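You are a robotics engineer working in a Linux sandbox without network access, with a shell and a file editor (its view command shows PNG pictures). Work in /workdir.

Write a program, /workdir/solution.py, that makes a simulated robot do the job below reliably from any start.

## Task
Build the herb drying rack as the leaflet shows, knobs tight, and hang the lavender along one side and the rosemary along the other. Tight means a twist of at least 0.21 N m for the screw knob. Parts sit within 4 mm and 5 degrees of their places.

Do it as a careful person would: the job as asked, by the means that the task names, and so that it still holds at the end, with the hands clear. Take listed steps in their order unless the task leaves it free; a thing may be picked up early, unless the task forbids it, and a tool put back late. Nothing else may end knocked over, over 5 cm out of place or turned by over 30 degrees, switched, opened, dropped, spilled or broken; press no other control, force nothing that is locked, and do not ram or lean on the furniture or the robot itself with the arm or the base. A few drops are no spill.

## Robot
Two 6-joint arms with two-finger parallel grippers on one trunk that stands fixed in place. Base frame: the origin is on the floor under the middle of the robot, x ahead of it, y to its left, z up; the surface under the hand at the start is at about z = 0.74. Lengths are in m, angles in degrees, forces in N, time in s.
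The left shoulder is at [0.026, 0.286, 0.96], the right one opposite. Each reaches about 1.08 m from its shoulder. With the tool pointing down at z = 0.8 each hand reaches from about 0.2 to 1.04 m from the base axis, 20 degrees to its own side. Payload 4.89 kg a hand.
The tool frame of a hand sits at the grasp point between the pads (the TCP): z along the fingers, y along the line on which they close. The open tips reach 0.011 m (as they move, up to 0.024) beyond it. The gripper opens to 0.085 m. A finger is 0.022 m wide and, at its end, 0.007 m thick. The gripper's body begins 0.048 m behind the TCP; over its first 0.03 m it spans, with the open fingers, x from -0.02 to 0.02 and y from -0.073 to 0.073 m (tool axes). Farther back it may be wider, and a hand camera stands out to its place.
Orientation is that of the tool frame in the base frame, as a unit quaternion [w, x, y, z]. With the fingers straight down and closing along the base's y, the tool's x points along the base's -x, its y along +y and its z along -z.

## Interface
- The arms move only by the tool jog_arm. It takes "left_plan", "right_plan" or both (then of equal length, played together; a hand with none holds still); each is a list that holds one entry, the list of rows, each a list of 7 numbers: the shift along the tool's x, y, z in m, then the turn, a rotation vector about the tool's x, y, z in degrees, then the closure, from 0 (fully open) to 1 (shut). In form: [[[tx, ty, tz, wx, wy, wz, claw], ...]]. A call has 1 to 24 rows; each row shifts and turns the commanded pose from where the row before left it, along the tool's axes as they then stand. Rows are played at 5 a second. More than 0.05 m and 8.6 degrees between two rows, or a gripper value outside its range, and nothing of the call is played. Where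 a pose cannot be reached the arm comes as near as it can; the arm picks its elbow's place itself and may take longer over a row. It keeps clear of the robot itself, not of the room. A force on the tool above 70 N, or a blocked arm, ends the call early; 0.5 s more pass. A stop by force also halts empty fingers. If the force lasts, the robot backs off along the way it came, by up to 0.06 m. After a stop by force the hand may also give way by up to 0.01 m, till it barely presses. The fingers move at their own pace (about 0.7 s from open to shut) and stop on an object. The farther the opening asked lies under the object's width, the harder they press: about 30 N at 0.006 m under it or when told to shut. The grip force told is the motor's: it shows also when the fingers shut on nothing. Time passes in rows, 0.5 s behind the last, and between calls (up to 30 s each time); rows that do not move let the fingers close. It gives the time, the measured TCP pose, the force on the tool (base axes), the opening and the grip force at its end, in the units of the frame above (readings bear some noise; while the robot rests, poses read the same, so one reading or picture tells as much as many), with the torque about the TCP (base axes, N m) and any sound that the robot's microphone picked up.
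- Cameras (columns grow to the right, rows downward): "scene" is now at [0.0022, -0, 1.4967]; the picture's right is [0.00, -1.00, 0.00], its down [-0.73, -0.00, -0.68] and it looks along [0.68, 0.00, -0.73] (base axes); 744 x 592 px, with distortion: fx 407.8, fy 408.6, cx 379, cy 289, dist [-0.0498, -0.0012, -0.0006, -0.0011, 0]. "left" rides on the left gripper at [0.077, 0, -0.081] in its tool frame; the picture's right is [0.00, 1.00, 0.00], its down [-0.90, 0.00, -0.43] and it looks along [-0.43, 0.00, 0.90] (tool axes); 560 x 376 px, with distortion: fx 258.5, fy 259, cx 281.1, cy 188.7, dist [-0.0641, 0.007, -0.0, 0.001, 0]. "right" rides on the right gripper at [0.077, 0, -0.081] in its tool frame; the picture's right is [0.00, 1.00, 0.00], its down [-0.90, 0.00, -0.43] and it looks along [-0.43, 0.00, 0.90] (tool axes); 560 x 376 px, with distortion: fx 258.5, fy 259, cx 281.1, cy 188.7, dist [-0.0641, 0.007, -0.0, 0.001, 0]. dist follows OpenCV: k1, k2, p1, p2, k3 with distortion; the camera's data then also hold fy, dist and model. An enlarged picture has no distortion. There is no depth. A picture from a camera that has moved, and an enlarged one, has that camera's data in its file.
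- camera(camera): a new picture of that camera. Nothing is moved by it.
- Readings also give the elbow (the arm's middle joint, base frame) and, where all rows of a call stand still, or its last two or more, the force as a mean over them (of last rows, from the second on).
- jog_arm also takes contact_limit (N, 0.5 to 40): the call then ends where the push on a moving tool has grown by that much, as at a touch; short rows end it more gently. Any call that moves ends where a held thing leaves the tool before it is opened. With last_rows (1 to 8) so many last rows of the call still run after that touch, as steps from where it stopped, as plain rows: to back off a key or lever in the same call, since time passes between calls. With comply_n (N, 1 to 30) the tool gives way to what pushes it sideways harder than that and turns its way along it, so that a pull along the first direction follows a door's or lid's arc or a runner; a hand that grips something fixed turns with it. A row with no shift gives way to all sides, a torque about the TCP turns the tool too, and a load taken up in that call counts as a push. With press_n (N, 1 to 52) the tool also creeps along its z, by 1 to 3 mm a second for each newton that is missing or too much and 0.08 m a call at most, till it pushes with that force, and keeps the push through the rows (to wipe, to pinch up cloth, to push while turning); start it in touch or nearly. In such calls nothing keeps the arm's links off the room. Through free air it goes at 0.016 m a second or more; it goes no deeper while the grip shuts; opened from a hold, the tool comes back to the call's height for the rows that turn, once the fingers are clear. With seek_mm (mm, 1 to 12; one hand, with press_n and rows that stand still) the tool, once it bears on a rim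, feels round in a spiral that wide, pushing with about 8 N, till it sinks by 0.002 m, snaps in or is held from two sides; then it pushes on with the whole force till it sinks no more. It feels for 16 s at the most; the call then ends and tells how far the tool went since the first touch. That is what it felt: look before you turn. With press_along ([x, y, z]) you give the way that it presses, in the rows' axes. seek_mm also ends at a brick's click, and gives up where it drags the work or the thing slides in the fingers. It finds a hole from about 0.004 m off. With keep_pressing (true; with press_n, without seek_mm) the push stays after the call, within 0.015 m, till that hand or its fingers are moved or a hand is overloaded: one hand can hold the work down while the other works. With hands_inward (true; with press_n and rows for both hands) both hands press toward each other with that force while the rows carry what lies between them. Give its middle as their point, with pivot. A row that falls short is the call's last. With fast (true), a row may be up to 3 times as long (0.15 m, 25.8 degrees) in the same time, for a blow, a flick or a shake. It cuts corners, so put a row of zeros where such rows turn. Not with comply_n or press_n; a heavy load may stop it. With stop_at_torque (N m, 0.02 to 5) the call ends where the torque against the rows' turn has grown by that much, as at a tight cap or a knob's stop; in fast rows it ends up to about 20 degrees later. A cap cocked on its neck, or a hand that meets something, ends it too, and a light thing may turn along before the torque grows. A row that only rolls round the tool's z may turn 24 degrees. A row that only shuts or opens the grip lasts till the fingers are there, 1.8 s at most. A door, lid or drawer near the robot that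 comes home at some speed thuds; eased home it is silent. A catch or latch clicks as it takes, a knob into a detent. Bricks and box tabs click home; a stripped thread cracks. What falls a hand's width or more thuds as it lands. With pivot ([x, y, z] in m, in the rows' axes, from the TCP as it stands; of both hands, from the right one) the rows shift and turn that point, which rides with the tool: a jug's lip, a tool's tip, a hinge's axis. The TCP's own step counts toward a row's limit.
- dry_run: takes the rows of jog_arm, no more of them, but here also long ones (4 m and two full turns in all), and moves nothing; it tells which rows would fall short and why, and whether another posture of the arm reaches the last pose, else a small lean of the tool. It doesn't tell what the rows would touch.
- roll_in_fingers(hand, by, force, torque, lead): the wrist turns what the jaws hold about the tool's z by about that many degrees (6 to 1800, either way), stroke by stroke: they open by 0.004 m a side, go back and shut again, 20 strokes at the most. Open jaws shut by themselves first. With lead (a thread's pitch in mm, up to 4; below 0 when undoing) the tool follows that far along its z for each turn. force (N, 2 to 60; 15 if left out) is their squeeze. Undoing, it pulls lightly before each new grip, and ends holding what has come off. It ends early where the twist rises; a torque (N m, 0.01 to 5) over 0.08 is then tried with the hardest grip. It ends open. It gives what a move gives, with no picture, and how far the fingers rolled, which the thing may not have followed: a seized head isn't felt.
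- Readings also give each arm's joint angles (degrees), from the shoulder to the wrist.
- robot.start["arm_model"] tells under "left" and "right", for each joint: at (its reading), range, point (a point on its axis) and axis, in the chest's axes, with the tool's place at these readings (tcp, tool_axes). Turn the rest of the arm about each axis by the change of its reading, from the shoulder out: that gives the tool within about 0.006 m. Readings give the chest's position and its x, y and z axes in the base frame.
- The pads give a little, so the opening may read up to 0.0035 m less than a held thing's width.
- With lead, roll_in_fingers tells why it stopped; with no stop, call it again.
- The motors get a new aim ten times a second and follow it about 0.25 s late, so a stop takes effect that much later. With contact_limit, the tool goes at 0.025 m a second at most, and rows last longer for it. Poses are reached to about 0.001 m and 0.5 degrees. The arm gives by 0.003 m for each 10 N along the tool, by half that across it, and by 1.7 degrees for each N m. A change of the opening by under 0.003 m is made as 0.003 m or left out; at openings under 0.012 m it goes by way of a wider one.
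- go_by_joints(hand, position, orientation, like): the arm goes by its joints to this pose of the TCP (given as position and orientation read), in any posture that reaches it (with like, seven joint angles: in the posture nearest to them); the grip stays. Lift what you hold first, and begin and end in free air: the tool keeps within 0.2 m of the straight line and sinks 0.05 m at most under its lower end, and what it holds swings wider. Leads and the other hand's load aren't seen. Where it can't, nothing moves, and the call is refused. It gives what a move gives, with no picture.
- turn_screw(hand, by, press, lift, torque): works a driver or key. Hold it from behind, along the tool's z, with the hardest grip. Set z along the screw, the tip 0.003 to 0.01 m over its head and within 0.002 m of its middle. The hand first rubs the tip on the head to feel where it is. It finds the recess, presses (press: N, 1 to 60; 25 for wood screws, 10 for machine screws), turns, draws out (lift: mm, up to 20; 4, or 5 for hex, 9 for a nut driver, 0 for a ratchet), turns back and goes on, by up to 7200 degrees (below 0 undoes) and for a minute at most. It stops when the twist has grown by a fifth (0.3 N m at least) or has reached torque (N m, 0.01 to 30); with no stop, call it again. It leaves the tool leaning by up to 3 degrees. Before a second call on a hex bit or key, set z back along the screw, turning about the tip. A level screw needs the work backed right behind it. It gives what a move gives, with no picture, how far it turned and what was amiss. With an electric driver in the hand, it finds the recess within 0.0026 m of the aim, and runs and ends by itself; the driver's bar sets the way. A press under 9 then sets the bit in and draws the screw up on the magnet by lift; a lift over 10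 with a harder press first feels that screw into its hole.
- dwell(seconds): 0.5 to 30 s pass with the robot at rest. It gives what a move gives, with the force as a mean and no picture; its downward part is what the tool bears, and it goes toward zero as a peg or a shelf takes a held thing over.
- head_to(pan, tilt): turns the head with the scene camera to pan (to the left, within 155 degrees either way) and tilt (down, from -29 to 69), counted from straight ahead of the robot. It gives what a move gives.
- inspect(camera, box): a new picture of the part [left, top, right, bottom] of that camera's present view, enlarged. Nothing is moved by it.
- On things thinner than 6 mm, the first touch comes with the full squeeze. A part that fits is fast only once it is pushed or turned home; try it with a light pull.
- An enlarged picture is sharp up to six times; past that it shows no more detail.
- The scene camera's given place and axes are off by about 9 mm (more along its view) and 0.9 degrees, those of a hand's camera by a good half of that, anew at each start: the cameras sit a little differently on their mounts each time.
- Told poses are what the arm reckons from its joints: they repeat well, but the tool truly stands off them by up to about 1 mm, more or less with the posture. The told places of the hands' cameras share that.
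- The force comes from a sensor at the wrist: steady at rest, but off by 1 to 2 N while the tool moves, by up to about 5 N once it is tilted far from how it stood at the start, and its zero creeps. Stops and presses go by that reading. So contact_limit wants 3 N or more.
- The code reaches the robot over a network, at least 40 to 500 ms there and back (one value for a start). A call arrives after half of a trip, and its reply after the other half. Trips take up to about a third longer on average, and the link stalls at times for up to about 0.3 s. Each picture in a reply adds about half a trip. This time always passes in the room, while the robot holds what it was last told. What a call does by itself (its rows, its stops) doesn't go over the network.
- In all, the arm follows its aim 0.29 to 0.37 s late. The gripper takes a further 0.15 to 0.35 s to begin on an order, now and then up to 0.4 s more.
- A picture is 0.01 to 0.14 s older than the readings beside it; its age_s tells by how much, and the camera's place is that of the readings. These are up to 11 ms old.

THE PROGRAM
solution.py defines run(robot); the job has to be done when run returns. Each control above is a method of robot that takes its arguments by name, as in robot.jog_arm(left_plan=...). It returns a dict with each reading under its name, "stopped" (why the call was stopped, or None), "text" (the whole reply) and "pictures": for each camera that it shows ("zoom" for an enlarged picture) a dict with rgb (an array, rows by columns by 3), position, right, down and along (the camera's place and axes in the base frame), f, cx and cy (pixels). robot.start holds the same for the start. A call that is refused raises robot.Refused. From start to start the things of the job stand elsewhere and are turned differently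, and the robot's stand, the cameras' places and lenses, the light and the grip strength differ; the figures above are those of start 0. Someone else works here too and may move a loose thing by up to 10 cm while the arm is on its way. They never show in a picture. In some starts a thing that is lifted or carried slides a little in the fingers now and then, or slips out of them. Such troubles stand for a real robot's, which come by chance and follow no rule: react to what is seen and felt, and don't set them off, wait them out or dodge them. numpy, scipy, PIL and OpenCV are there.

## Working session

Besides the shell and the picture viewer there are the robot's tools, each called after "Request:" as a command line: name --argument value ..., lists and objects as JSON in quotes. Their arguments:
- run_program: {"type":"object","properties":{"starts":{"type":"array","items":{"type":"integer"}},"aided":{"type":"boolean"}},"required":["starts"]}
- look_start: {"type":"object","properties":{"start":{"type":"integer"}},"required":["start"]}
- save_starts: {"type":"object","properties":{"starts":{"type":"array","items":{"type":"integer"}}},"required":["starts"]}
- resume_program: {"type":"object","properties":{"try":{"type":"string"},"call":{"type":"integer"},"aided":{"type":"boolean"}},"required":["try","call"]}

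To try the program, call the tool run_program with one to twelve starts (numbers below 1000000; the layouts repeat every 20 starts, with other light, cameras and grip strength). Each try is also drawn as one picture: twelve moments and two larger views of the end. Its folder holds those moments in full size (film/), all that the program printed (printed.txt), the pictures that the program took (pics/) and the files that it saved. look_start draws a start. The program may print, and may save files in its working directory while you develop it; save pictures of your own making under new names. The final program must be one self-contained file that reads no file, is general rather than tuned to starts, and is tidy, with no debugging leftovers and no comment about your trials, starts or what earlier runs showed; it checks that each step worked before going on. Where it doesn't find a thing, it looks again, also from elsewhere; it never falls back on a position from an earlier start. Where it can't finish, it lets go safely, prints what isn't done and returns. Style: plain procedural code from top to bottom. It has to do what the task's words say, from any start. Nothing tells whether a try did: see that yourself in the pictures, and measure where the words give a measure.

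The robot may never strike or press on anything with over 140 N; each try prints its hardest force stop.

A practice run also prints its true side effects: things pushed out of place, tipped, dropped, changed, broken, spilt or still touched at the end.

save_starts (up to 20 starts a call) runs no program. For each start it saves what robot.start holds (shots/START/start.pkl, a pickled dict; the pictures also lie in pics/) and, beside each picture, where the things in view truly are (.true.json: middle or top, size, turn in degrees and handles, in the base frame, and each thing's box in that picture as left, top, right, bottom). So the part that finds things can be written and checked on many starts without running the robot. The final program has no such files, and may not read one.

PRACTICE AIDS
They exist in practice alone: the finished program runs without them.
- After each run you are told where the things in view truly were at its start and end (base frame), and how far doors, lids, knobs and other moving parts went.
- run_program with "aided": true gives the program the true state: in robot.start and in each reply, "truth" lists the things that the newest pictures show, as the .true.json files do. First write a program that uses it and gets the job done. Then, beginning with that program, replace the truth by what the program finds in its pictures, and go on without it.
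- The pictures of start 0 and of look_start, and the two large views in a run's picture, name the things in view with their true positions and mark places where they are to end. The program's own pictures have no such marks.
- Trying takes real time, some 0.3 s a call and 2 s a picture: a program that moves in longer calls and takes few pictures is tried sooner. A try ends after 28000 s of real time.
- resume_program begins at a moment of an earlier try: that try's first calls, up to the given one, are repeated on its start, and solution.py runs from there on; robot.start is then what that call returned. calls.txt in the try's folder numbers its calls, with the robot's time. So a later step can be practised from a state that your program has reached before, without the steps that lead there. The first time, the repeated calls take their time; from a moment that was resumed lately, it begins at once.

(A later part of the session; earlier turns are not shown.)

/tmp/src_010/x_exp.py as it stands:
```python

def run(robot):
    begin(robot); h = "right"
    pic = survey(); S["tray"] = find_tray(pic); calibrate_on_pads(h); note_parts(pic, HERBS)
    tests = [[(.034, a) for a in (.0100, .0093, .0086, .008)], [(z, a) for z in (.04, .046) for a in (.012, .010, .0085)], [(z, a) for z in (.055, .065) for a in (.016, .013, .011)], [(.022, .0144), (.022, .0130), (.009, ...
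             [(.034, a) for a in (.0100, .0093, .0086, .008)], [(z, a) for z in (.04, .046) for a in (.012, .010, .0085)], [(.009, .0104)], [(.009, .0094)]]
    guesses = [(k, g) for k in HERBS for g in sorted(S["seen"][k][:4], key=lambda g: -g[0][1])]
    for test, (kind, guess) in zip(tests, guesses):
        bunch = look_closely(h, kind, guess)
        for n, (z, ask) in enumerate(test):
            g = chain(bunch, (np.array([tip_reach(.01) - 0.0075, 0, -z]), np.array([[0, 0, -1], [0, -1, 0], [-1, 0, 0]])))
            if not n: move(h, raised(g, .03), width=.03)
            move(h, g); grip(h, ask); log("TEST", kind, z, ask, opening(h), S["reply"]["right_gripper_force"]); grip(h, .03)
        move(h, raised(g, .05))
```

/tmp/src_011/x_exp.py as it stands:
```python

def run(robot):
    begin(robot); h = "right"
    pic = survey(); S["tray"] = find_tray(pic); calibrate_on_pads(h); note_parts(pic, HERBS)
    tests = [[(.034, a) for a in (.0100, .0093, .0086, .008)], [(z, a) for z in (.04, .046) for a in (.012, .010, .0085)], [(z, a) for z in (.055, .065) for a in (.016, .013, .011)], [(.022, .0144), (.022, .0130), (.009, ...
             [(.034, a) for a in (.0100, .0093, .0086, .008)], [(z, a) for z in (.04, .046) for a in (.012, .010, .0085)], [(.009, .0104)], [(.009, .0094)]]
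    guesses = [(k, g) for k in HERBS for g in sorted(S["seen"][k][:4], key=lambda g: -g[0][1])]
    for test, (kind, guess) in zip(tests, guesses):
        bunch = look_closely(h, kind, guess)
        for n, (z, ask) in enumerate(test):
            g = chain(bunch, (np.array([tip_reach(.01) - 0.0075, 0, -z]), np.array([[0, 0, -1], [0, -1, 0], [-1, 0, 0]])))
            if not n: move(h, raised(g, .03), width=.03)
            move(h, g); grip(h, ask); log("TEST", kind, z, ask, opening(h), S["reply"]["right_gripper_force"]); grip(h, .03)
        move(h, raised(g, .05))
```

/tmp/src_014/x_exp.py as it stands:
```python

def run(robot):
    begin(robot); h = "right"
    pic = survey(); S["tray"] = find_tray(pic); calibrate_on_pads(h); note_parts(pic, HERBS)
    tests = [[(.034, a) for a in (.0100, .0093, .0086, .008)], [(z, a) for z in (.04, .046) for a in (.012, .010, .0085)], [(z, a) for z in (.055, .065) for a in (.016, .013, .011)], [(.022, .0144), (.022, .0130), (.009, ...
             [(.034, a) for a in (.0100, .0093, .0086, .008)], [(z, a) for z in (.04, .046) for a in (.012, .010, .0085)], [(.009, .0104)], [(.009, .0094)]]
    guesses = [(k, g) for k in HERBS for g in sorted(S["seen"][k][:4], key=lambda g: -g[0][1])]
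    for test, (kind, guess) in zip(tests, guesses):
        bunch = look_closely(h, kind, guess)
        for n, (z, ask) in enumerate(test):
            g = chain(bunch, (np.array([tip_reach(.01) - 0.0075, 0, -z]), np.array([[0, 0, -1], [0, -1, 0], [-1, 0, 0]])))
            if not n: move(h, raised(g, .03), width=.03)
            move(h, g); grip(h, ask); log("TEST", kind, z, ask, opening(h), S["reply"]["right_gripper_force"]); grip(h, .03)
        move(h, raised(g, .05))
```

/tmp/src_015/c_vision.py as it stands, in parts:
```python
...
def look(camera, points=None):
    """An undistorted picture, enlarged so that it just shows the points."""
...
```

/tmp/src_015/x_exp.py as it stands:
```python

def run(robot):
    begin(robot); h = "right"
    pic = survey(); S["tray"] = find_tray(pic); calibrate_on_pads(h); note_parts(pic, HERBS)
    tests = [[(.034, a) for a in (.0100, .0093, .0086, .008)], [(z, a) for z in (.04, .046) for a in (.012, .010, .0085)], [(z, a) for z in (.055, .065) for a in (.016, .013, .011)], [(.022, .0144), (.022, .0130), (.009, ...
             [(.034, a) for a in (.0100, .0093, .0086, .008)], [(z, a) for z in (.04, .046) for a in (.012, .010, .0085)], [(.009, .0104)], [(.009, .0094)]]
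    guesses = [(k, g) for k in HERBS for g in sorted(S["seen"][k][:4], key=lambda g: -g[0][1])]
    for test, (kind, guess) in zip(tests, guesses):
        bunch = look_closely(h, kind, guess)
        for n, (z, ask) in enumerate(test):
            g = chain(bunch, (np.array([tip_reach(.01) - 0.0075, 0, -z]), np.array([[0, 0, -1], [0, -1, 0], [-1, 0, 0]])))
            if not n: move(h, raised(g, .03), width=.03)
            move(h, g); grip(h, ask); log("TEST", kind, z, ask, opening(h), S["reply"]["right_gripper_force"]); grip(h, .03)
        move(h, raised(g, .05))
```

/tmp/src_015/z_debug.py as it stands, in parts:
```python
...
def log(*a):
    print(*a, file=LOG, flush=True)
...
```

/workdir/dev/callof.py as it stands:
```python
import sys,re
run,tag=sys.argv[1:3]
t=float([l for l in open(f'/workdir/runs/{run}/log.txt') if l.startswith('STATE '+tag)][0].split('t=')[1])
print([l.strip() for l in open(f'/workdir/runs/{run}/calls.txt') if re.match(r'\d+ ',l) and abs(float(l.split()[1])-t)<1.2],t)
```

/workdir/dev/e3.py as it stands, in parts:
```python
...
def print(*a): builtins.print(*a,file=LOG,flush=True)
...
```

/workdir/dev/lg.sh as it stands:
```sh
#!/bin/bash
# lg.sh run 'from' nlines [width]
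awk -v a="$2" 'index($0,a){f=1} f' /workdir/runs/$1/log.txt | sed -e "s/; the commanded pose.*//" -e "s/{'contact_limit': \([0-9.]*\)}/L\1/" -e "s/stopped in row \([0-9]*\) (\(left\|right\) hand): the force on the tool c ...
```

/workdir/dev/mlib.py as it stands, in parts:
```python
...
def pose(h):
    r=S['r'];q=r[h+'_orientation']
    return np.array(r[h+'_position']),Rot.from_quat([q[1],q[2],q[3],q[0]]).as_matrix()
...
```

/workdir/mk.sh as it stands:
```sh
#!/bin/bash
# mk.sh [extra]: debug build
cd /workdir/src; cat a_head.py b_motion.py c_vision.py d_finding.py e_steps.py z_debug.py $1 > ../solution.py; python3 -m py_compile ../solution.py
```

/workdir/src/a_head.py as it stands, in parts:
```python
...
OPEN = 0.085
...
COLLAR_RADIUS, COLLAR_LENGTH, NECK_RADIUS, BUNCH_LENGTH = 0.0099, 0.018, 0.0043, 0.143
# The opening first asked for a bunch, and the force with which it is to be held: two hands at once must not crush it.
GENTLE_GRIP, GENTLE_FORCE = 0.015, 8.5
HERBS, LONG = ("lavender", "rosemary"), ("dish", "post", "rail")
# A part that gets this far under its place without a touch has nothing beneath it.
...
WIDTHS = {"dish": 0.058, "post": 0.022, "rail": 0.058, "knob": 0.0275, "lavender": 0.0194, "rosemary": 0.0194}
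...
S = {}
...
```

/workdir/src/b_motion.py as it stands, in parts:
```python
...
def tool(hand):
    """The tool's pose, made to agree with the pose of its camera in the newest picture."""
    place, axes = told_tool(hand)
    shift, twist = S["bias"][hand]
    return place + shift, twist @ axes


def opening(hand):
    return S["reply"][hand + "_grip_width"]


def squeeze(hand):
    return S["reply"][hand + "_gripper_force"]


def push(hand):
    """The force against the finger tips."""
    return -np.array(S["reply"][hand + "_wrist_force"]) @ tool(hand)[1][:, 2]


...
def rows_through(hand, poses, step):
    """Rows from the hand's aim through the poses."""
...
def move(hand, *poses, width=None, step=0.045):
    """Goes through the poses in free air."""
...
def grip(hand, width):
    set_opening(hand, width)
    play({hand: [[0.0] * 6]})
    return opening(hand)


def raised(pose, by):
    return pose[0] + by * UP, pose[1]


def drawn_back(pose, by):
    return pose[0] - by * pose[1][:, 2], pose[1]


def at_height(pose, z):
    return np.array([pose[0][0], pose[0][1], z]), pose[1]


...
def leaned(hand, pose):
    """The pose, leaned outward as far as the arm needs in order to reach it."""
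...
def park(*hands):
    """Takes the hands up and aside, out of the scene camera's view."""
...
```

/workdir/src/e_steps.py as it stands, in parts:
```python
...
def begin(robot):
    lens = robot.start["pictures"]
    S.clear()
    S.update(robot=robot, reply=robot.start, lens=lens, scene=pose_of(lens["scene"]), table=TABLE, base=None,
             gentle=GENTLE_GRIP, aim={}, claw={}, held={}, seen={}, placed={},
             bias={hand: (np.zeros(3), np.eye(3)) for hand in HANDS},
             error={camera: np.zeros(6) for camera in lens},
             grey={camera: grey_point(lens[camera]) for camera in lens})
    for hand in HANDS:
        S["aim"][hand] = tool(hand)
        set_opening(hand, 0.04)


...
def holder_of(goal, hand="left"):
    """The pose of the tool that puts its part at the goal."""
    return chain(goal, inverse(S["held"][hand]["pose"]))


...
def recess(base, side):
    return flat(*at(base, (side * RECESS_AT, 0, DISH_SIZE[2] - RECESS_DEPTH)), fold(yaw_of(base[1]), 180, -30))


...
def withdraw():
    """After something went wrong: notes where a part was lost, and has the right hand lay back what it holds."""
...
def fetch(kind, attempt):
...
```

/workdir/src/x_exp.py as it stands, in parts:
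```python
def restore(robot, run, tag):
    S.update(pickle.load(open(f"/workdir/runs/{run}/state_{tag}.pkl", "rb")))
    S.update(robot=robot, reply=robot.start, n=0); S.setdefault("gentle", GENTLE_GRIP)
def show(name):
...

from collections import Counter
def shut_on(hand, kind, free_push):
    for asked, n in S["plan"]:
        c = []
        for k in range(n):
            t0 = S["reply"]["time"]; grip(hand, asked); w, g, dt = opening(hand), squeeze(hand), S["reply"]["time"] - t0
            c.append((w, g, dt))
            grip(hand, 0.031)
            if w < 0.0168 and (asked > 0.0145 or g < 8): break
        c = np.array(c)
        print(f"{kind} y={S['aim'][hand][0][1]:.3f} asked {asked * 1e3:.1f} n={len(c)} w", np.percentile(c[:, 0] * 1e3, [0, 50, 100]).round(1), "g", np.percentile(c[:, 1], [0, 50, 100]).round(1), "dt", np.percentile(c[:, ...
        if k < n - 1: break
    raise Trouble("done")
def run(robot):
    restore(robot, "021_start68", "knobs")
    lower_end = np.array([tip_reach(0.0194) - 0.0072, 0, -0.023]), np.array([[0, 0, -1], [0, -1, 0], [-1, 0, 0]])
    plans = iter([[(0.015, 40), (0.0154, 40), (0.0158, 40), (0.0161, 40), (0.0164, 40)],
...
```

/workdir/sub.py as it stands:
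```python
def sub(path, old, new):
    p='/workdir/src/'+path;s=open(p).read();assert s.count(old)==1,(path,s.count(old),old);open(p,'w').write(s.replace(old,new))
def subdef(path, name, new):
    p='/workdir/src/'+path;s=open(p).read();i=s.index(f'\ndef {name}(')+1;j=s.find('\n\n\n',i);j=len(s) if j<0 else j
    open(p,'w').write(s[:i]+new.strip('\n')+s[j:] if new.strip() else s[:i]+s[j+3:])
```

```bash
cd /workdir && dev/lg.sh 021_start72 '== rail 0 0' 62 170 | grep -v "^pic\|^spot" | cut -c1-165 | head -42; python3 dev/ov.py /workdir/runs/021_start72 2 32r 36r 37r 39r
```

```text
== rail 0 0 143.5
 t=147 l p=[694.1 417.3 885.6] z=[-0.2 0.3] yaw=0.2 F=[-0.1, 0.3, 0.4] T=[ 0. -0.02 0.01] w=40.1 g=0 
FIT [23] rail sup=0.93 m=15 at=[671. 416.3 756.1] yaw=-1.1 d=[-6.5 -1.2 1.5] [ 0.1 -0. -1.1] err=[-0. -1.7 0.1] tilt=0
 t=150 l p=[669.8 416.7 795.6] z=[0. 0.2] yaw=-0.9 F=[-0.2, 0.1, 0.7] T=[ 0.02 -0.04 0.01] w=66.9 g=0 
FIT [23, 24] rail sup=0.93 m=15 at=[670.9 416.5 755.9] yaw=-1.1 d=[-0.1 0.2 -0.1] [ 0. -0.1 -0. ] err=[-0.1 -1.5 -0.1] tilt=0
 t=153 l p=[670.5 416.7 766.6] z=[-0.1 0.2] yaw=-0.9 F=[-0.1, 0.4, 1.1] T=[-0.04 -0.04 0. ] w=66.9 g=0 L4.0 
 t=155 l p=[670.5 416.7 766.7] z=[-0.1 0.2] yaw=-0.9 F=[0.1, 0.8, 1.1] T=[-0.1 -0.02 0.01] w=58.0 g=31 
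 t=157 l p=[ 674.1 360.1 1029.5] z=[-0.2 -0.2] yaw=-14.2 F=[-0.1, -0.1, 1.1] T=[ 0.03 -0.04 0.01] w=0.0 g=15 ['heard: thud', 'stopped in row 9 (left hand): the held 
TROUBLE the left hand was stopped: stopped in row 9 (left hand): the held thing left the tool
== rail 0 1 157.2
 t=159 l p=[ 674.1 360.1 1029.6] z=[-0.2 -0.3] yaw=-14.1 F=[0.0, 0.2, 0.8] T=[ 0. -0.01 0.01] w=67.6 g=0 
 t=162 l p=[ 689.1 17.4 1042.4] z=[0. 0.] yaw=-3.4 F=[-0.2, 0.4, 0.2] T=[-0.03 -0.05 0.01] w=67.6 g=0 
FIT [25] rail sup=0.26 m=-11 at=[696.8 19.1 943.3] yaw=-93.3 d=[-1.9 8.2 -0.4] [-0.1 0.5 -0. ] err=[ 21.8 -385.9 187.3] tilt=0
 t=165 l p=[693.1 355.4 884.8] z=[ 0.1 -0.1] yaw=-14.3 F=[-0.1, 0.1, 0.8] T=[ 0.03 -0.03 -0.01] w=67.6 g=0 
FIT [26] rail sup=0.71 m=5 at=[723.9 403.1 756.4] yaw=-0.2 d=[11.9 -1.9 1.8] [ 0.6 0.3 -0.2] err=[48.8 -1.9 0.4] tilt=0
 t=170 l p=[ 398.7 498.9 1149.6] z=[0.2 0.2] yaw=0.2 F=[0.1, -0.3, 0.4] T=[ 0.06 -0.01 0. ] w=67.6 g=0 
 t=170 r p=[ 400.1 -500. 1148.4] z=[ 0.1 -0. ] yaw=-0.1 F=[0.3, 0.3, -0.3] T=[-0.04 0.03 0. ] w=40.5 g=0 
 t=178 l p=[698.9 404.6 884.6] z=[0.1 0.2] yaw=0.2 F=[-0.3, -0.1, 0.8] T=[ 0.05 -0.04 0. ] w=67.6 g=0 
FIT [28] rail sup=0.92 m=14 at=[675.9 403.6 755.9] yaw=-0.3 d=[-6.6 -1.4 1.4] [ 0.1 -0. -0.3] err=[ 0.9 -1.4 -0.1] tilt=0
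 t=181 l p=[694.8 403. 793.9] z=[0.1 0.1] yaw=-0.6 F=[-0.3, 0.3, 0.6] T=[ 0.01 -0.07 0.01] w=67.6 g=0 
FIT [28, 29] rail sup=0.92 m=13 at=[675.7 403.8 755.7] yaw=-0.3 d=[-0.3 0.2 -0.2] [ 0. -0.1 -0. ] err=[ 0.7 -1.2 -0.3] tilt=0
 t=183 l p=[694.8 403.6 765. ] z=[0.1 0.1] yaw=-0.4 F=[-0.1, -0.3, 0.9] T=[ 0.07 -0.04 0.01] w=67.6 g=0 L4.0 
 t=185 l p=[694.8 403.6 765.1] z=[0.2 0. ] yaw=-0.4 F=[0.0, -0.4, 0.9] T=[ 0.09 -0.12 0.01] w=58.0 g=31 
 t=190 l p=[687.6 -1.8 997.7] z=[-0.2 -0.1] yaw=-93.3 F=[-0.3, 0.4, -0.8] T=[-0.05 -0.07 0.01] w=58.0 g=31 
FIT [30] rail sup=0.91 m=13 at=[688.5 17.2 987.9] yaw=-93.4 d=[-0. -0.1 -0.6] [ 0. -0.1 -0. ] err=[-0.5 -0.7 -1.1] tilt=0
 t=193 l p=[687.5 -1.8 982.2] z=[-0.1 0.1] yaw=-93.3 F=[-0.4, 0.4, -0.2] T=[-0.05 -0.05 0.01] w=58.0 g=31 L4.0 
 t=194 l p=[687.5 -1.8 982.3] z=[-0.1 0.1] yaw=-93.3 F=[-0.4, 0.3, -0.3] T=[-0.02 -0.07 0.01] w=58.0 g=31 
miss [ 0. 0.2 -0. ]
 t=196 l p=[688.1 -1.2 953.4] z=[0. 0.] yaw=-93.4 F=[-0.4, 0.1, 1.1] T=[-0.05 -0.06 0.01] w=58.0 g=30 L3.0 ['TOUCH8
set_down [ 0.6 0.3 -0.2]
 t=198 l p=[688. -1.2 953.4] z=[0. 0.] yaw=-93.3 F=[-0.4, 0.1, 0.7] T=[ 0. -0.05 0.01] w=68.8 g=0 
 t=202 l p=[ 687.9 17.5 1044.5] z=[ 0.3 -0.1] yaw=-3.3 F=[-0.5, 0.0, 0.7] T=[ 0.04 -0.08 0. ] w=68.8 g=0 
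FIT [31] rail sup=0.90 m=14 at=[688.8 17.3 943.8] yaw=-93.4 d=[0.3 0.3 0.1] [-0.4 0.1 -0.1] err=[-0.2 -1.7 -0.2] tilt=0
confirm rail 0 [0.3 0.3 0.1] [-0.4 0.1 -0.1] 0.9
STATE rail t=201.7
== knob -1 0 201.7
 t=206 l p=[775.9 343.4 823. ] z=[-0.3 -0.1] yaw=0.1 F=[-0.5, 0.1, 0.9] T=[ 0.04 -0.1 0. ] w=68.8 g=0 
FIT [32] knob sup=0.60 m=4 at=[729.2 242.6 764.2] yaw=0.0 d=[1.7 7.6 0.6] [-0. 0. 0.] err=[ 0.2 -0.4 -0.3] tilt=0
FIT [32] knob sup=0.42 m=-8 at=[756.1 245.2 775.1] yaw=-0.0 d=[-11.4 17.7 11.5] [-0. -0. 0.] err=[-0.9 8.2 6.6] tilt=88
 t=208 l p=[779.2 298.4 823.6] z=[-0.2 -0.1] yaw=0.1 F=[-0.6, 0.1, 0.3] T=[ 0.01 -0.11 -0.01] w=68.8 g=0 
FIT [33] knob sup=0.71 m=6 at=[729. 242.6 765. ] yaw=0.0 d=[1.5 5.1 1.5] [ 0. -0. 0.] err=[ 0. -0.3 0.5] tilt=0
FIT [33] knob sup=0.36 m=-8 at=[756.4 242.2 774.6] yaw=-0.0 d=[-11.1 12.2 11. ] [ 0. 0. -0.] err=[-0.6 5.2 6.1] tilt=88
```

View /tmp/a.png

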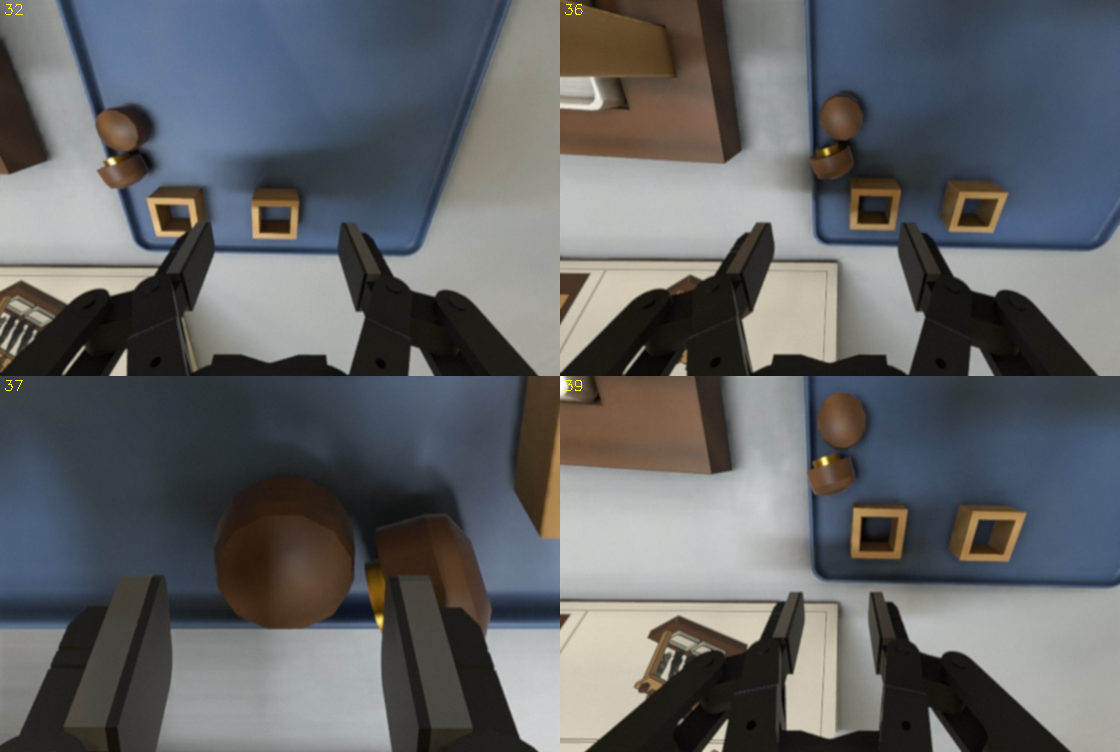

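```bash
cd /workdir && for d in runs/0*; do [ -f $d/log.txt ] || continue; awk -v d=${d#runs/} '/^==/{s=$0} /^== (dish|post|rail|knob|lav|ros)/{n++} /left the tool|thud/ && /^ +t=/{print d, s, "|", $1,$2,$3,$4,$5,$6, substr($0, index($0," w="), 70)}' $d/log.txt; done | cut -c1-210; ls runs | wc -l; dev/lg.sh 021_start68 '== dish' 75 | grep -v "^pic\|^spot" | cut -c1-135 | sed -n '1,12p'
```

```text
009_start38  | t=69 r p=[ 696.5 -152.3 771.3]  w=10.3 g=0  ['stopped in row 1 (right hand): the held thing left the 
010_start21 == knob 1 0 341.5 | t=413 l p=[735.8 134.9 983.4] z=[  w=0.0 g=27 roll ['heard: thud', 'fingers rolled: 430.0', 'strokes: 3'
010_start3 == dish 1 0 20.4 | t=45 l p=[505.4 458.3 990.2] z=[-0.2  w=0.0 g=16  ['stopped in row 6 (left hand): the held thing left the t
010_start3 == rail 0 0 167.9 | t=179 l p=[617.8 570.2 997.6] z=[0.2  w=0.0 g=20  ['stopped in row 6 (left hand): the held thing left the t
010_start3 == lavender (1, 0.0825) 0 712.4 | t=736 r p=[ 572.3 -200.2 1018.6]  w=31.2 g=0  ['heard: thud, thud', 'stopped in row 1 (left hand): the 
010_start38 == lavender (1, 0.0345) 2 747.5 | t=753 l p=[773.6 109.1 972.5] z=[-10.6  w=27.1 g=0  ['heard: thud']
011_start41 == post 1 0 117.7 | t=134 l p=[745.6 349.8 958.5] z=[-0.5  w=5.7 g=34  ['stopped in row 2 (left hand): the held thing left the t
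011_start46 == knob -1 0 636.7 | t=723 l p=[686.5 186.7 972.8] z=[-0.1  w=5.7 g=35 roll ['heard: thud, thud, thud, thud', 'fingers rolled: 34
014_start46 == post -1 0 139.9 | t=151 l p=[841.2 286.1 957.9] z=[  w=5.7 g=34  ['stopped in row 2 (left hand): the held thing left the t
014_start49 == lavender (-1, 0.0345) 0 768.4 | t=810 l p=[581.9 20.1 990.3] z=[  w=14.1 g=0 {'contact_limit': 3.0} ['stopped in row 6 (left hand): the
014_start49 == lavender (-1, 0.0345) 9 906.9 | t=917 l p=[ 526.6 189. 1038.3]  w=13.7 g=0  ['heard: thud', 'stopped in row 11 (left hand): the held 
015_start48 == post 1 0 132.6 | t=146 l p=[796.9 218.8 957.9] z=[  w=5.6 g=25  ['stopped in row 2 (left hand): the held thing left the t
016_start60 == post -1 0 152.5 | t=164 l p=[790.2 318.1 959.2] z=[  w=5.5 g=24  ['stopped in row 2 (left hand): the held thing left the t
021_start55 == rosemary (-1, 0.0345) 2 936.5 | t=952 r p=[ 740.1 -140.2 769.4]  w=21.8 g=2  ['stopped in row 1 (right hand): the held thing left the 
021_start68 == dish 1 0 68.5 | t=82 l p=[556.3 230.5 943.2] z=[0.2  w=6.4 g=2  ['stopped in row 5 (left hand): the held thing left the to
021_start68 == lavender (-1, -0.0615) 0 680.2 | t=694 r p=[ 629.4 -325.6 768.6]  w=16.1 g=0  ['stopped in row 1 (right hand): the held thing left the 
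021_start72 == rail 0 0 143.5 | t=157 l p=[ 674.1 360.1 1029.5]  w=0.0 g=15  ['heard: thud', 'stopped in row 9 (left hand): the held t
024_start68  | t=1647 r p=[ 629.3 -326. 769.3]  w=16.1 g=0  ['stopped in row 1 (right hand): the held thing left the 
024_start68  | t=1669 r p=[ 629.9 -270.2 769.3]  w=19.1 g=0  ['stopped in row 1 (right hand): the held thing left the 
82
== dish 1 0 68.5
 t=75 l p=[560.1 192.8 841.6] z=[ 0.2 -0. ] yaw=-89.8 F=[-0.2, 0.0, 0.1] T=[ 0. -0.04 0.02] w=24.8 g=0 
FIT [9] dish sup=1.00 m=34 at=[556.3 230.6 761.8] yaw=-84.0 d=[-0.5 1.4 0.4] [-0. 0.1 -0. ] err=[-0.7 0.6 -0.2] tilt=0
 t=76 l p=[556.8 230. 797.1] z=[-0.1 0.3] yaw=-83.9 F=[-0.3, -0.2, -0.2] T=[ 0.05 -0.05 0.02] w=67.2 g=0 
FIT [9, 10] dish sup=1.00 m=32 at=[556.4 230.6 761.9] yaw=-84.0 d=[0. 0. 0.1] [ 0. 0.1 -0. ] err=[-0.6 0.6 -0.1] tilt=0
 t=79 l p=[556.3 229.9 769.5] z=[-0.2 0.4] yaw=-84.0 F=[0.2, -0.4, 0.1] T=[0.06 0.02 0.01] w=67.2 g=0 L4.0 
 t=81 l p=[556.3 229.9 769.2] z=[-0.1 0.3] yaw=-84.0 F=[-0.1, -0.3, 0.1] T=[ 0.04 -0.04 0.02] w=58.0 g=42 
 t=82 l p=[556.3 230.5 943.2] z=[0.2 0.3] yaw=-84.0 F=[0.0, 0.2, -0.6] T=[-0.02 -0.01 -0.01] w=6.4 g=2 ['stopped in row 5 (left hand): 
TROUBLE the left hand was stopped: stopped in row 5 (left hand): the held thing left the tool
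== dish 1 1 82.4
 t=84 l p=[556.5 230.4 943.1] z=[0.2 0.3] yaw=-84.0 F=[-0.3, -0.2, -0.9] T=[ 0.05 -0.04 -0.01] w=68.3 g=0 
 t=88 l p=[740.4 27. 884.1] z=[0.1 0.3] yaw=-8.7 F=[0.2, 0.0, 0.1] T=[0.01 0.02 0.02] w=68.3 g=0 
```

```bash
cd /workdir && cat > /tmp/e1.py <<'E'
from sub import *
sub('a_head.py', '''# The opening first asked for a bunch, and the force with which it is to be held: two hands at once must not crush it.
GENTLE_GRIP, GENTLE_FORCE = 0.015, 8.5
''', '''# The force with which a bunch is held, so that two hands at once do not crush it, and the openings that may be asked
# for that.  Asked for a wider one, the jaws may overlook the collar and drive on to that opening.
GENTLE_FORCE, GENTLE_OPENINGS, JAW_STIFFNESS = 9.0, (0.0143, 0.0156), 4500
''')
sub('e_steps.py', 'gentle=GENTLE_GRIP', 'gentle=np.mean(GENTLE_OPENINGS)')
subdef('e_steps.py', 'shut_on', '''def shut_on(hand, kind, free_push):
    """Shuts the fingers.  Shuts them anew where they squeeze a bunch amiss, or where their tips bear on something."""
    wide = S["claw"][hand]
    for last in (False, False, True):
        asked = S["gentle"]
        grip(hand, asked * (kind in HERBS))
        bearing = push(hand) > free_push + 3 and not S["held"]
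        if kind in HERBS and not S["held"] and not bearing and squeeze(hand) > 2:
            S["gentle"] = np.clip(asked + (squeeze(hand) - GENTLE_FORCE) / JAW_STIFFNESS, *GENTLE_OPENINGS)
        if last or not (bearing or S["gentle"] > asked + 0.0005):
            return opening(hand)
        grip(hand, OPEN * (1 - wide))
        if bearing:
            move(hand, drawn_back(tool(hand), 0.001 if kind in HERBS else 0.002))
''')
E
python3 /tmp/e1.py && python3 - <<'E'
s = open("/workdir/src/x_exp.py").read()
head = s[:s.index("\nfrom collections")].replace('; S.setdefault("gentle", GENTLE_GRIP)', '; S["gentle"] = 0.015')
head += '''
DICE = np.random.default_rng(int(time.time()))
def drop_on_way(goal, height, row):
    """Goes toward the goal and lets the part fall in the given row."""
    z = S["table"] + height; goal = holder_of(goal)
    poses = [at_height(pose, z) for pose in (S["aim"]["left"], goal) if pose[0][2] < z - 0.002]
    rows = rows_through("left", [leaned("left", pose) for pose in poses + [goal]], 0.045)[:row + 3]
    wide = 1 - (WIDTHS[S["held"]["left"]["kind"]] + 0.006) / OPEN
    S["reply"] = S["robot"].jog_arm(left_plan=[[[float(v) for v in r] + [S["claw"]["left"] if k < row else wide] for k, r in enumerate(rows)]])
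    S["aim"]["left"] = tool("left"); S["claw"]["left"] = wide
    S["reply"] = S["robot"].dwell(seconds=1.0)
def odd():
    park("left"); look("scene")
    return [(t["name"].split()[-1], (1e3 * np.array(t["centre"])).round().astype(int).tolist(), t["tilt"]) for t in S["truth"] if "centre" in t and "bunch" not in t["name"] and t.get("tilt", 0) > 2]
'''
open("/workdir/src/x_head.py", "w").write(head)
open("/workdir/src/x_exp.py", "w").write('''
def series(kind, n, goal, height, rows):
    for k in range(n):
        for attempt in range(9):
            try:
                withdraw(); fetch(kind, attempt); break
            except Trouble as why:
                log("TROUBLE", why)
            except Missing as why:
                print(why); return
        else:
            print("gave up"); return
        row = int(DICE.choice(rows)); drop_on_way(goal, height, row); withdraw()
        print(kind, "tries", attempt, "row", row, odd())
def run(robot):
    restore(robot, "021_start72", "ready")
    series("dish", 16, raised(recess(S["base"], 1), 0.035), 0.26, range(1, 7))
''')
E
sed -i 's/z_debug.py \$1/z_debug.py ${1:+x_head.py} $1/' mk.sh; ./mk.sh x_exp.py; python3 dev/callof.py 021_start72 ready;  python3 dev/callof.py 021_start72 post; python3 dev/callof.py 021_start72 rail
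```

```text
['9 27.4 s jog_arm', '10 27.6 s inspect'] 27.4
['71 143.5 s jog_arm', '72 143.6 s inspect'] 143.5
['99 201.7 s jog_arm', '100 201.8 s inspect'] 201.7
```

Request:
resume_program --try "021_start72" --call 10 --aided true

```text
start 72: the program ran to its end; ended at 501 s after 249 calls; force stops 0; side effects: herb dish2 was dropped, not set down; herb dish1 was dropped, not set down; picture: runs/025_start72/film.png
truly, at the start (base frame, m): herb rack base middle [0.688, 0.018, 0.755], turned -93.0 degrees; rack post middle [0.794, 0.342, 0.848], turned -91.0 degrees; bud dish middle [0.557, 0.308, 0.753], turned -91.0 degrees; rack post middle [0.793, 0.267, 0.848], turned -91.0 degrees; bud dish middle [0.647, 0.306, 0.753], turned -91.0 degrees; slotted rail middle [0.671, 0.418, 0.75], turned -1.0 degrees; lavender bunch middle [0.582, -0.206, 0.756], turned -91.0 degrees; lavender bunch middle [0.582, -0.262, 0.756], turned -91.0 degrees; lavender bunch middle [0.582, -0.318, 0.756], turned -91.0 degrees; lavender bunch middle [0.582, -0.374, 0.756], turned -91.0 degrees; rosemary bunch middle [0.752, -0.206, 0.756], turned -91.0 degrees; rosemary bunch middle [0.752, -0.262, 0.756], turned -91.0 degrees; rosemary bunch middle [0.752, -0.318, 0.756], turned -91.0 degrees; rosemary bunch middle [0.752, -0.374, 0.756], turned -91.0 degrees; screw knob middle [0.726, 0.344, 0.754], turned 89.0 degrees; screw knob middle [0.725, 0.298, 0.754], turned 68.0 degrees
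truly, at the end (base frame, m): herb rack base middle [0.688, 0.018, 0.755], turned -93.0 degrees; rack post middle [0.794, 0.342, 0.848], turned -91.0 degrees; bud dish middle [0.585, 0.152, 0.769], turned -100.0 degrees; rack post middle [0.793, 0.267, 0.848], turned -91.0 degrees; bud dish middle [0.669, 0.23, 0.76], turned -88.0 degrees; slotted rail middle [0.671, 0.418, 0.75], turned -1.0 degrees; lavender bunch middle [0.582, -0.206, 0.756], turned -91.0 degrees; lavender bunch middle [0.582, -0.262, 0.756], turned -91.0 degrees; lavender bunch middle [0.582, -0.318, 0.756], turned -91.0 degrees; lavender bunch middle [0.582, -0.374, 0.756], turned -91.0 degrees; rosemary bunch middle [0.752, -0.206, 0.756], turned -91.0 degrees; rosemary bunch middle [0.752, -0.262, 0.756], turned -91.0 degrees; rosemary bunch middle [0.752, -0.318, 0.756], turned -91.0 degrees; rosemary bunch middle [0.752, -0.374, 0.756], turned -91.0 degrees; screw knob middle [0.726, 0.344, 0.754], turned 89.0 degrees; screw knob middle [0.725, 0.298, 0.754], turned 68.0 degrees
dish tries 0 row 3 []
dish tries 0 row 3 []
dish tries 0 row 1 []
dish tries 0 row 6 [('dish', [572, 264, 757], 5)]
dish tries 2 row 4 [('dish', [573, 264, 757], 5)]
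dish tries 0 row 2 [('dish', [573, 264, 757], 5)]
dish tries 0 row 2 [('dish', [570, 264, 757], 4)]
dish tries 0 row 5 [('dish', [583, 234, 763], 15)]
dish tries 0 row 6 [('dish', [580, 231, 760], 7), ('dish', [651, 262, 757], 5)]
dish tries 2 row 6 [('dish', [585, 152, 769], 90), ('dish', [652, 263, 757], 5)]
dish tries 0 row 4 [('dish', [585, 152, 769], 90), ('dish', [654, 263, 757], 5)]
dish tries 0 row 5 [('dish', [585, 152, 769], 90), ('dish', [660, 219, 767], 16)]
dish tries 0 row 2 [('dish', [585, 152, 769], 90), ('dish', [657, 223, 766], 15)]
dish tries 1 row 1 [('dish', [585, 152, 769], 90), ('dish', [658, 223, 766], 16)]
dish tries 0 row 3 [('dish', [585, 152, 769], 90), ('dish', [666, 233, 759], 7)]
dish tries 0 row 4 [('dish', [585, 152, 769], 90), ('dish', [669, 230, 760], 7)]
```

```bash
cd /workdir && sed -i 's/"021_start72", "ready"/"021_start72", "post"/; s/series("dish", 16.*/series("rail", 12, raised(on_studs(), 0.045), 0.29, range(1, 8))/' src/x_exp.py && ./mk.sh x_exp.py
```

```text
(no output)
```

Request:
resume_program --try "021_start72" --call 72 --aided true

```text
start 72: the program ran to its end; ended at 317 s after 75 calls; force stops 0; side effects: herb rail was dropped, not set down; picture: runs/026_start72/film.png
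truly, at the start (base frame, m): herb rack base middle [0.688, 0.018, 0.755], turned -93.0 degrees; rack post middle [0.794, 0.342, 0.848], turned -91.0 degrees; bud dish middle [0.557, 0.308, 0.753], turned -91.0 degrees; rack post middle [0.793, 0.267, 0.848], turned -91.0 degrees; bud dish middle [0.647, 0.306, 0.753], turned -91.0 degrees; slotted rail middle [0.671, 0.418, 0.75], turned -1.0 degrees; lavender bunch middle [0.582, -0.206, 0.756], turned -91.0 degrees; lavender bunch middle [0.582, -0.262, 0.756], turned -91.0 degrees; lavender bunch middle [0.582, -0.318, 0.756], turned -91.0 degrees; lavender bunch middle [0.582, -0.374, 0.756], turned -91.0 degrees; rosemary bunch middle [0.752, -0.206, 0.756], turned -91.0 degrees; rosemary bunch middle [0.752, -0.262, 0.756], turned -91.0 degrees; rosemary bunch middle [0.752, -0.318, 0.756], turned -91.0 degrees; rosemary bunch middle [0.752, -0.374, 0.756], turned -91.0 degrees; screw knob middle [0.726, 0.344, 0.754], turned 89.0 degrees; screw knob middle [0.725, 0.298, 0.754], turned 68.0 degrees
truly, at the end (base frame, m): herb rack base middle [0.688, 0.018, 0.755], turned -93.0 degrees; rack post middle [0.795, 0.334, 0.849], turned -91.0 degrees; bud dish middle [0.554, 0.303, 0.753], turned -90.0 degrees; rack post middle [0.793, 0.278, 0.849], turned -91.0 degrees; bud dish middle [0.642, 0.307, 0.753], turned -93.0 degrees; slotted rail middle [0.624, 0.374, 0.766], turned -38.0 degrees; lavender bunch middle [0.582, -0.206, 0.756], turned -91.0 degrees; lavender bunch middle [0.582, -0.262, 0.756], turned -91.0 degrees; lavender bunch middle [0.582, -0.318, 0.756], turned -91.0 degrees; lavender bunch middle [0.582, -0.374, 0.756], turned -91.0 degrees; rosemary bunch middle [0.752, -0.206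, 0.756], turned -91.0 degrees; rosemary bunch middle [0.752, -0.262, 0.756], turned -91.0 degrees; rosemary bunch middle [0.752, -0.318, 0.756], turned -91.0 degrees; rosemary bunch middle [0.752, -0.374, 0.756], turned -91.0 degrees
rail tries 0 row 4 []
rail tries 0 row 4 []
rail tries 0 row 7 [('post', [795, 353, 849], 7), ('rail', [624, 374, 766], 174)]
no loose rail can be found within reach
```

```bash
cd /workdir && head -12 runs/026_start72/log.txt | cut -c1-160; grep -n "STATE\|^==" runs/021_start72/log.txt | head -12; sed -n '68,74p' runs/021_start72/calls.txt; head -3 runs/026_start72/calls.txt; tail -2 runs/026_start72/calls.txt
```

```text
  t=144 l p=[693.5 418.  883.8] z=[-0.2  0.1] yaw=-0.1 F=[0.2, -0.2, 0.1] T=[ 0.07  0.02 -0.03] w=40.1 g=0  
pic 1 left f=231
spot rail [[0.273, 0.678, 0.415, 0.0]]
FIT [1] rail_outline sup=0.94 m=13 at=[671.1 416.2 755.8] yaw=-1.1 d=[-6.4  1.2  1.3] [ 0.  -0.1 -1.1] err=[ 0.1 -1.8 -0.2] tilt=0
  t=148 l p=[670.5 416.9 793.2] z=[-0.3  0.1] yaw=-1.1 F=[-0.2, 0.6, 1.1] T=[-0.03 -0.04  0.02] w=66.9 g=0  
pic 2 left f=231
FIT [1, 2] rail_outline sup=0.91 m=15 at=[670.9 416.4 755.8] yaw=-1.1 d=[-0.2  0.1 -0. ] [ 0.  -0.1 -0. ] err=[-0.1 -1.6 -0.2] tilt=0
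  t=150 l p=[670.2 417.1 765.4] z=[-0.2  0.1] yaw=-1.1 F=[-0.4, 0.1, 0.5] T=[-0.01 -0.06  0.03] w=66.9 g=0 {'contact_limit': 4.0} 
  t=152 l p=[670.2 417.1 765.4] z=[-0.1 -0. ] yaw=-1.1 F=[0.0, 0.6, 0.7] T=[-0.07 -0.04  0.02] w=58.0 g=31  
  t=158 l p=[ 671.5  388.4 1028.3] z=[-0.1 -0.2] yaw=-7.5 F=[0.5, 0.6, 0.8] T=[-0.08  0.06 -0.02] w=68.4 g=0  
  t=160 l p=[ 400.   499.5 1148.3] z=[0.4 0.2] yaw=-0.0 F=[0.2, 0.5, 1.1] T=[-0.05  0.   -0.01] w=68.4 g=0  
pic 3 scene f=389
30:STATE ready t=27.4
31:== dish 1 0 27.4
55:== dish -1 0 67.3
83:STATE dish t=92.8
84:== post 1 0 92.8
113:== post -1 0 120.2
138:STATE post t=143.5
139:== rail 0 0 143.5
151:== rail 0 1 157.2
186:STATE rail t=201.7
187:== knob -1 0 201.7
216:== knob -1 1 227.5
68 138.3 s jog_arm
69 140.6 s jog_arm
70 141.9 s jog_arm
71 143.5 s jog_arm
72 143.6 s inspect
73 146.9 s jog_arm
74 147.1 s inspect
1 3.6 s jog_arm
2 3.7 s inspect
3 8.6 s inspect
146 309.6 s inspect
147 317.2 s jog_arm
```

View /workdir/runs/026_start72/film.png

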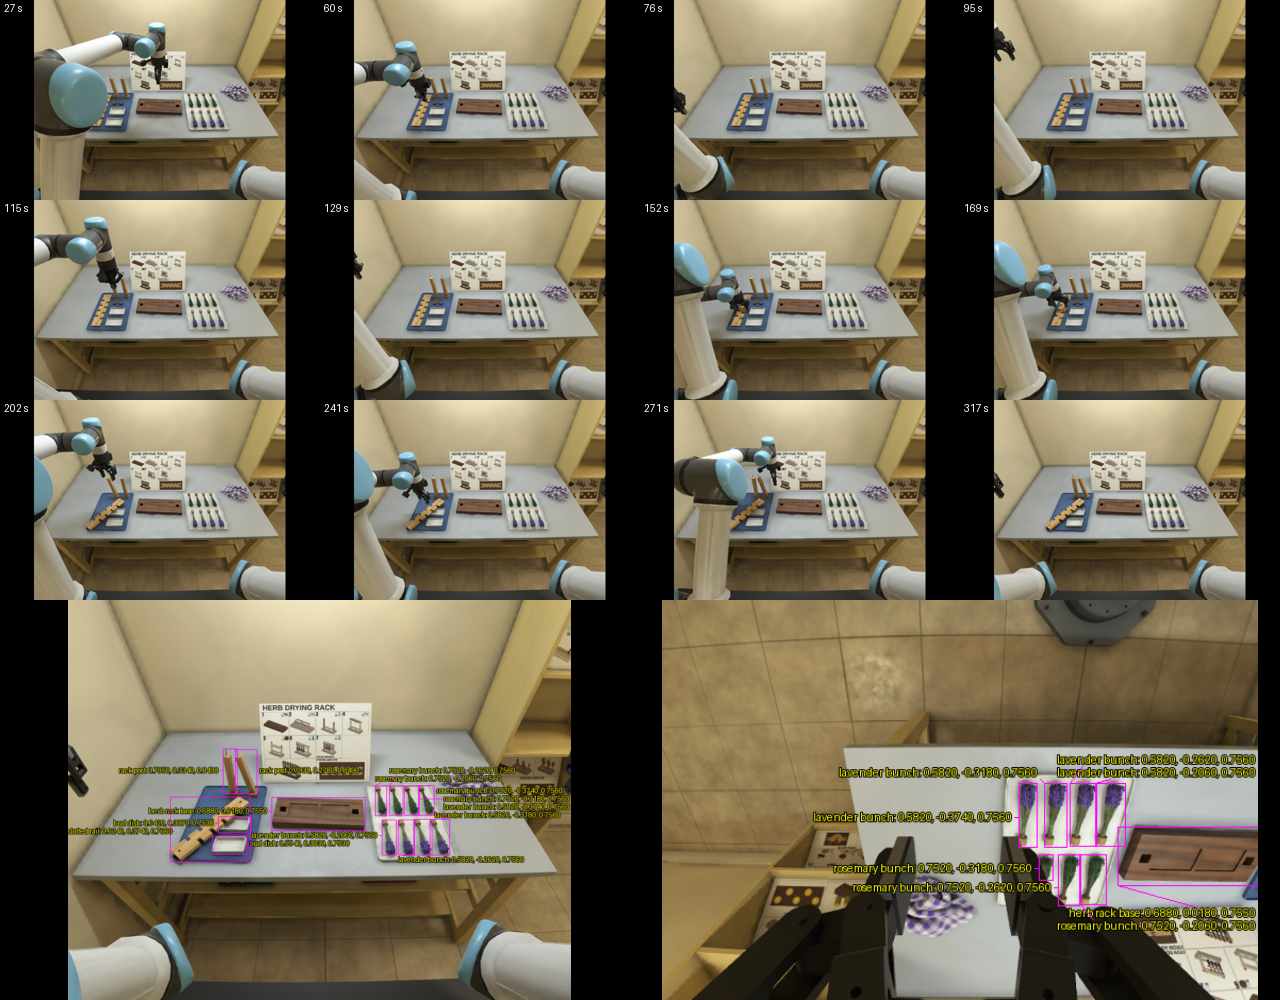

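```bash
cd /workdir && paste <(head -40 runs/021_start72/calls.txt) <(head -40 runs/026_start72/calls.txt) | sed -n '1,40p' | cut -c1-70 | awk 'NR>6 && NR%2==0'; head -30 runs/021_start72/log.txt | grep -v "^FIT\|^spot\|^pic" | cut -c1-120
```

```text
8 22.0 s inspect	8 22.0 s inspect
10 27.6 s inspect	10 27.6 s inspect
12 48.3 s inspect	12 48.3 s inspect
14 50.4 s inspect	14 50.4 s inspect
16 54.7 s jog_arm	16 54.7 s jog_arm
18 59.6 s inspect	18 56.9 s inspect
20 62.9 s jog_arm	20 60.2 s jog_arm
22 65.7 s jog_arm	22 63.3 s jog_arm
24 67.4 s inspect	24 65.0 s inspect
26 71.6 s inspect	26 69.2 s inspect
28 73.7 s inspect	28 71.2 s inspect
30 78.1 s jog_arm	30 75.6 s jog_arm
32 82.4 s inspect	32 80.0 s inspect
34 85.8 s jog_arm	34 83.4 s jog_arm
36 88.3 s jog_arm	36 85.8 s jog_arm
38 91.1 s jog_arm	38 88.9 s jog_arm
40 93.0 s inspect	40 90.8 s inspect
  t=4 l p=[ 399.5  499.5 1149.2] z=[ 0.  -0.1] yaw=-0.0 F=[0.5, 0.3, 0.2] T=[-0.03  0.07  0.02] w=40.5 g=0  
  t=4 r p=[ 399.8 -500.4 1149.9] z=[0. 0.] yaw=-0.0 F=[0.3, 0.2, -0.4] T=[-0.02  0.05 -0.01] w=40.5 g=0  
pads right 1.0 [ 2.55  1.28 -2.66  0.26 -0.41  0.09]
pads left 0.98 [ 3.33  1.34 -4.27 -0.18 -0.08 -0.11]
  t=15 l p=[ 692.2    6.3 1000.6] z=[-0.1  0. ] yaw=-91.8 F=[0.3, 0.6, 1.2] T=[-0.08  0.   -0.02] w=40.5 g=0  
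  t=22 l p=[688.1  19.6 998.5] z=[ 0.2 -0.1] yaw=54.8 F=[0.1, 0.4, 0.1] T=[-0.05 -0.02 -0.01] w=40.5 g=0  
  t=27 l p=[687.8  18.8 997.7] z=[-0.  -0.3] yaw=-95.2 F=[0.1, 0.7, 0.6] T=[-0.08  0.    0.  ] w=40.5 g=0  
cal [ 3.18  0.41 -4.09 -0.66 -0.01 -0.13] 0.89 [688.1  17.1 768.6]
shift [0. 0. 0.] 0.8303211874131412 0.8303211874131412 [0.05078595 0.02570216 0.1247104 ] [0.05078595 0.02570216 0.12471
shift [0. 0. 0.] 0.8303211874131412 0.8303211874131412 [0.05078595 0.02570216 0.1247104 ] [0.05078595 0.02570216 0.12471
shift [0. 0. 0.] 0.8303211874131412 0.8303211874131412 [0.05078595 0.02570216 0.1247104 ] [0.05078595 0.02570216 0.12471
STATE ready t=27.4
```

```bash
cd /workdir && sed -n '11,20p' runs/021_start72/calls.txt | tr '\n' ';'; echo; sed -n '11,20p' runs/026_start72/calls.txt | tr '\n' ';'; echo; sed -n '11,20p' runs/025_start72/calls.txt | tr '\n' ';'; echo; dev/lg.sh 021_start72 '== dish 1 0' 16 130 | grep -v "^pic\|^spot"
```

```text
11 48.1 s jog_arm;12 48.3 s inspect;13 50.2 s jog_arm;14 50.4 s inspect;15 52.7 s jog_arm;16 54.7 s jog_arm;17 59.4 s jog_arm;18 59.6 s inspect;19 61.7 s jog_arm;20 62.9 s jog_arm;
11 48.1 s jog_arm;12 48.3 s inspect;13 50.2 s jog_arm;14 50.4 s inspect;15 52.7 s jog_arm;16 54.7 s jog_arm;17 56.7 s jog_arm;18 56.9 s inspect;19 59.0 s jog_arm;20 60.2 s jog_arm;
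11 31.1 s jog_arm;12 31.2 s inspect;13 33.0 s jog_arm;14 33.2 s inspect;15 35.5 s jog_arm;16 37.5 s jog_arm;17 40.0 s jog_arm;18 41.7 s dwell;19 43.0 s jog_arm;20 47.0 s jog_arm;
== dish 1 0 27.4
 t=48 l p=[556.4 267.5 841.7] z=[0.2 0.2] yaw=-89.8 F=[0.0, 0.3, 0.4] T=[-0.03 0. -0.01] w=40.5 g=0 
FIT [7] dish sup=1.00 m=33 at=[556.8 306.5 762. ] yaw=-91.1 d=[-1.5 1.8 1.5] [-0.1 0.1 -1.1] err=[-0.3 -1.5 0. ] tilt=0
 t=50 l p=[556.5 307.3 797.9] z=[0.3 0.1] yaw=-91.0 F=[-0.1, 0.2, 1.0] T=[-0.01 -0.05 0. ] w=67.3 g=0 
FIT [7, 8] dish sup=1.00 m=29 at=[556.7 306.6 761.9] yaw=-91.1 d=[-0.1 -0.1 -0.1] [ 0. 0.1 -0. ] err=[-0.3 -1.4 -0.1] tilt=0
 t=53 l p=[556.7 307.1 770. ] z=[0.3 0.2] yaw=-91.0 F=[0.5, 0.3, 0.0] T=[-0.05 0.07 0.03] w=67.3 g=0 L4.0 
 t=55 l p=[556.6 307. 770.2] z=[0.3 0.2] yaw=-91.0 F=[0.6, 0.7, 0.0] T=[-0.06 0.09 0.01] w=58.0 g=31 
 t=59 l p=[684.3 -37.5 824.9] z=[0.4 0.4] yaw=-93.4 F=[-0.2, -0.1, -0.2] T=[ 0.03 -0.03 -0.01] w=58.0 g=31 
FIT [9] dish sup=0.82 m=17 at=[684.3 -37.5 812.6] yaw=-93.4 d=[ 0.2 0. -4.2] [-0. -0. 0.1] err=[-0.7 -0.5 0.6] tilt=0
FIT [9] base sup=0.92 m=4 at=[687.6 17.4 769.2] yaw=-93.3 d=[-0.3 -0.5 0.6] [-0. 0. -0.] err=[-0.4 -0.6 -0.8] tilt=0
 t=62 l p=[684.6 -37.2 804.3] z=[0.3 0.3] yaw=-93.3 F=[-0.3, 0.5, -0.1] T=[-0.05 -0.06 0. ] w=58.0 g=31 L4.0 
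 t=63 l p=[684.5 -37.2 804.4] z=[0.3 0.3] yaw=-93.3 F=[-0.2, 0.4, -0.2] T=[-0.04 -0.04 0. ] w=58.0 g=30 
```

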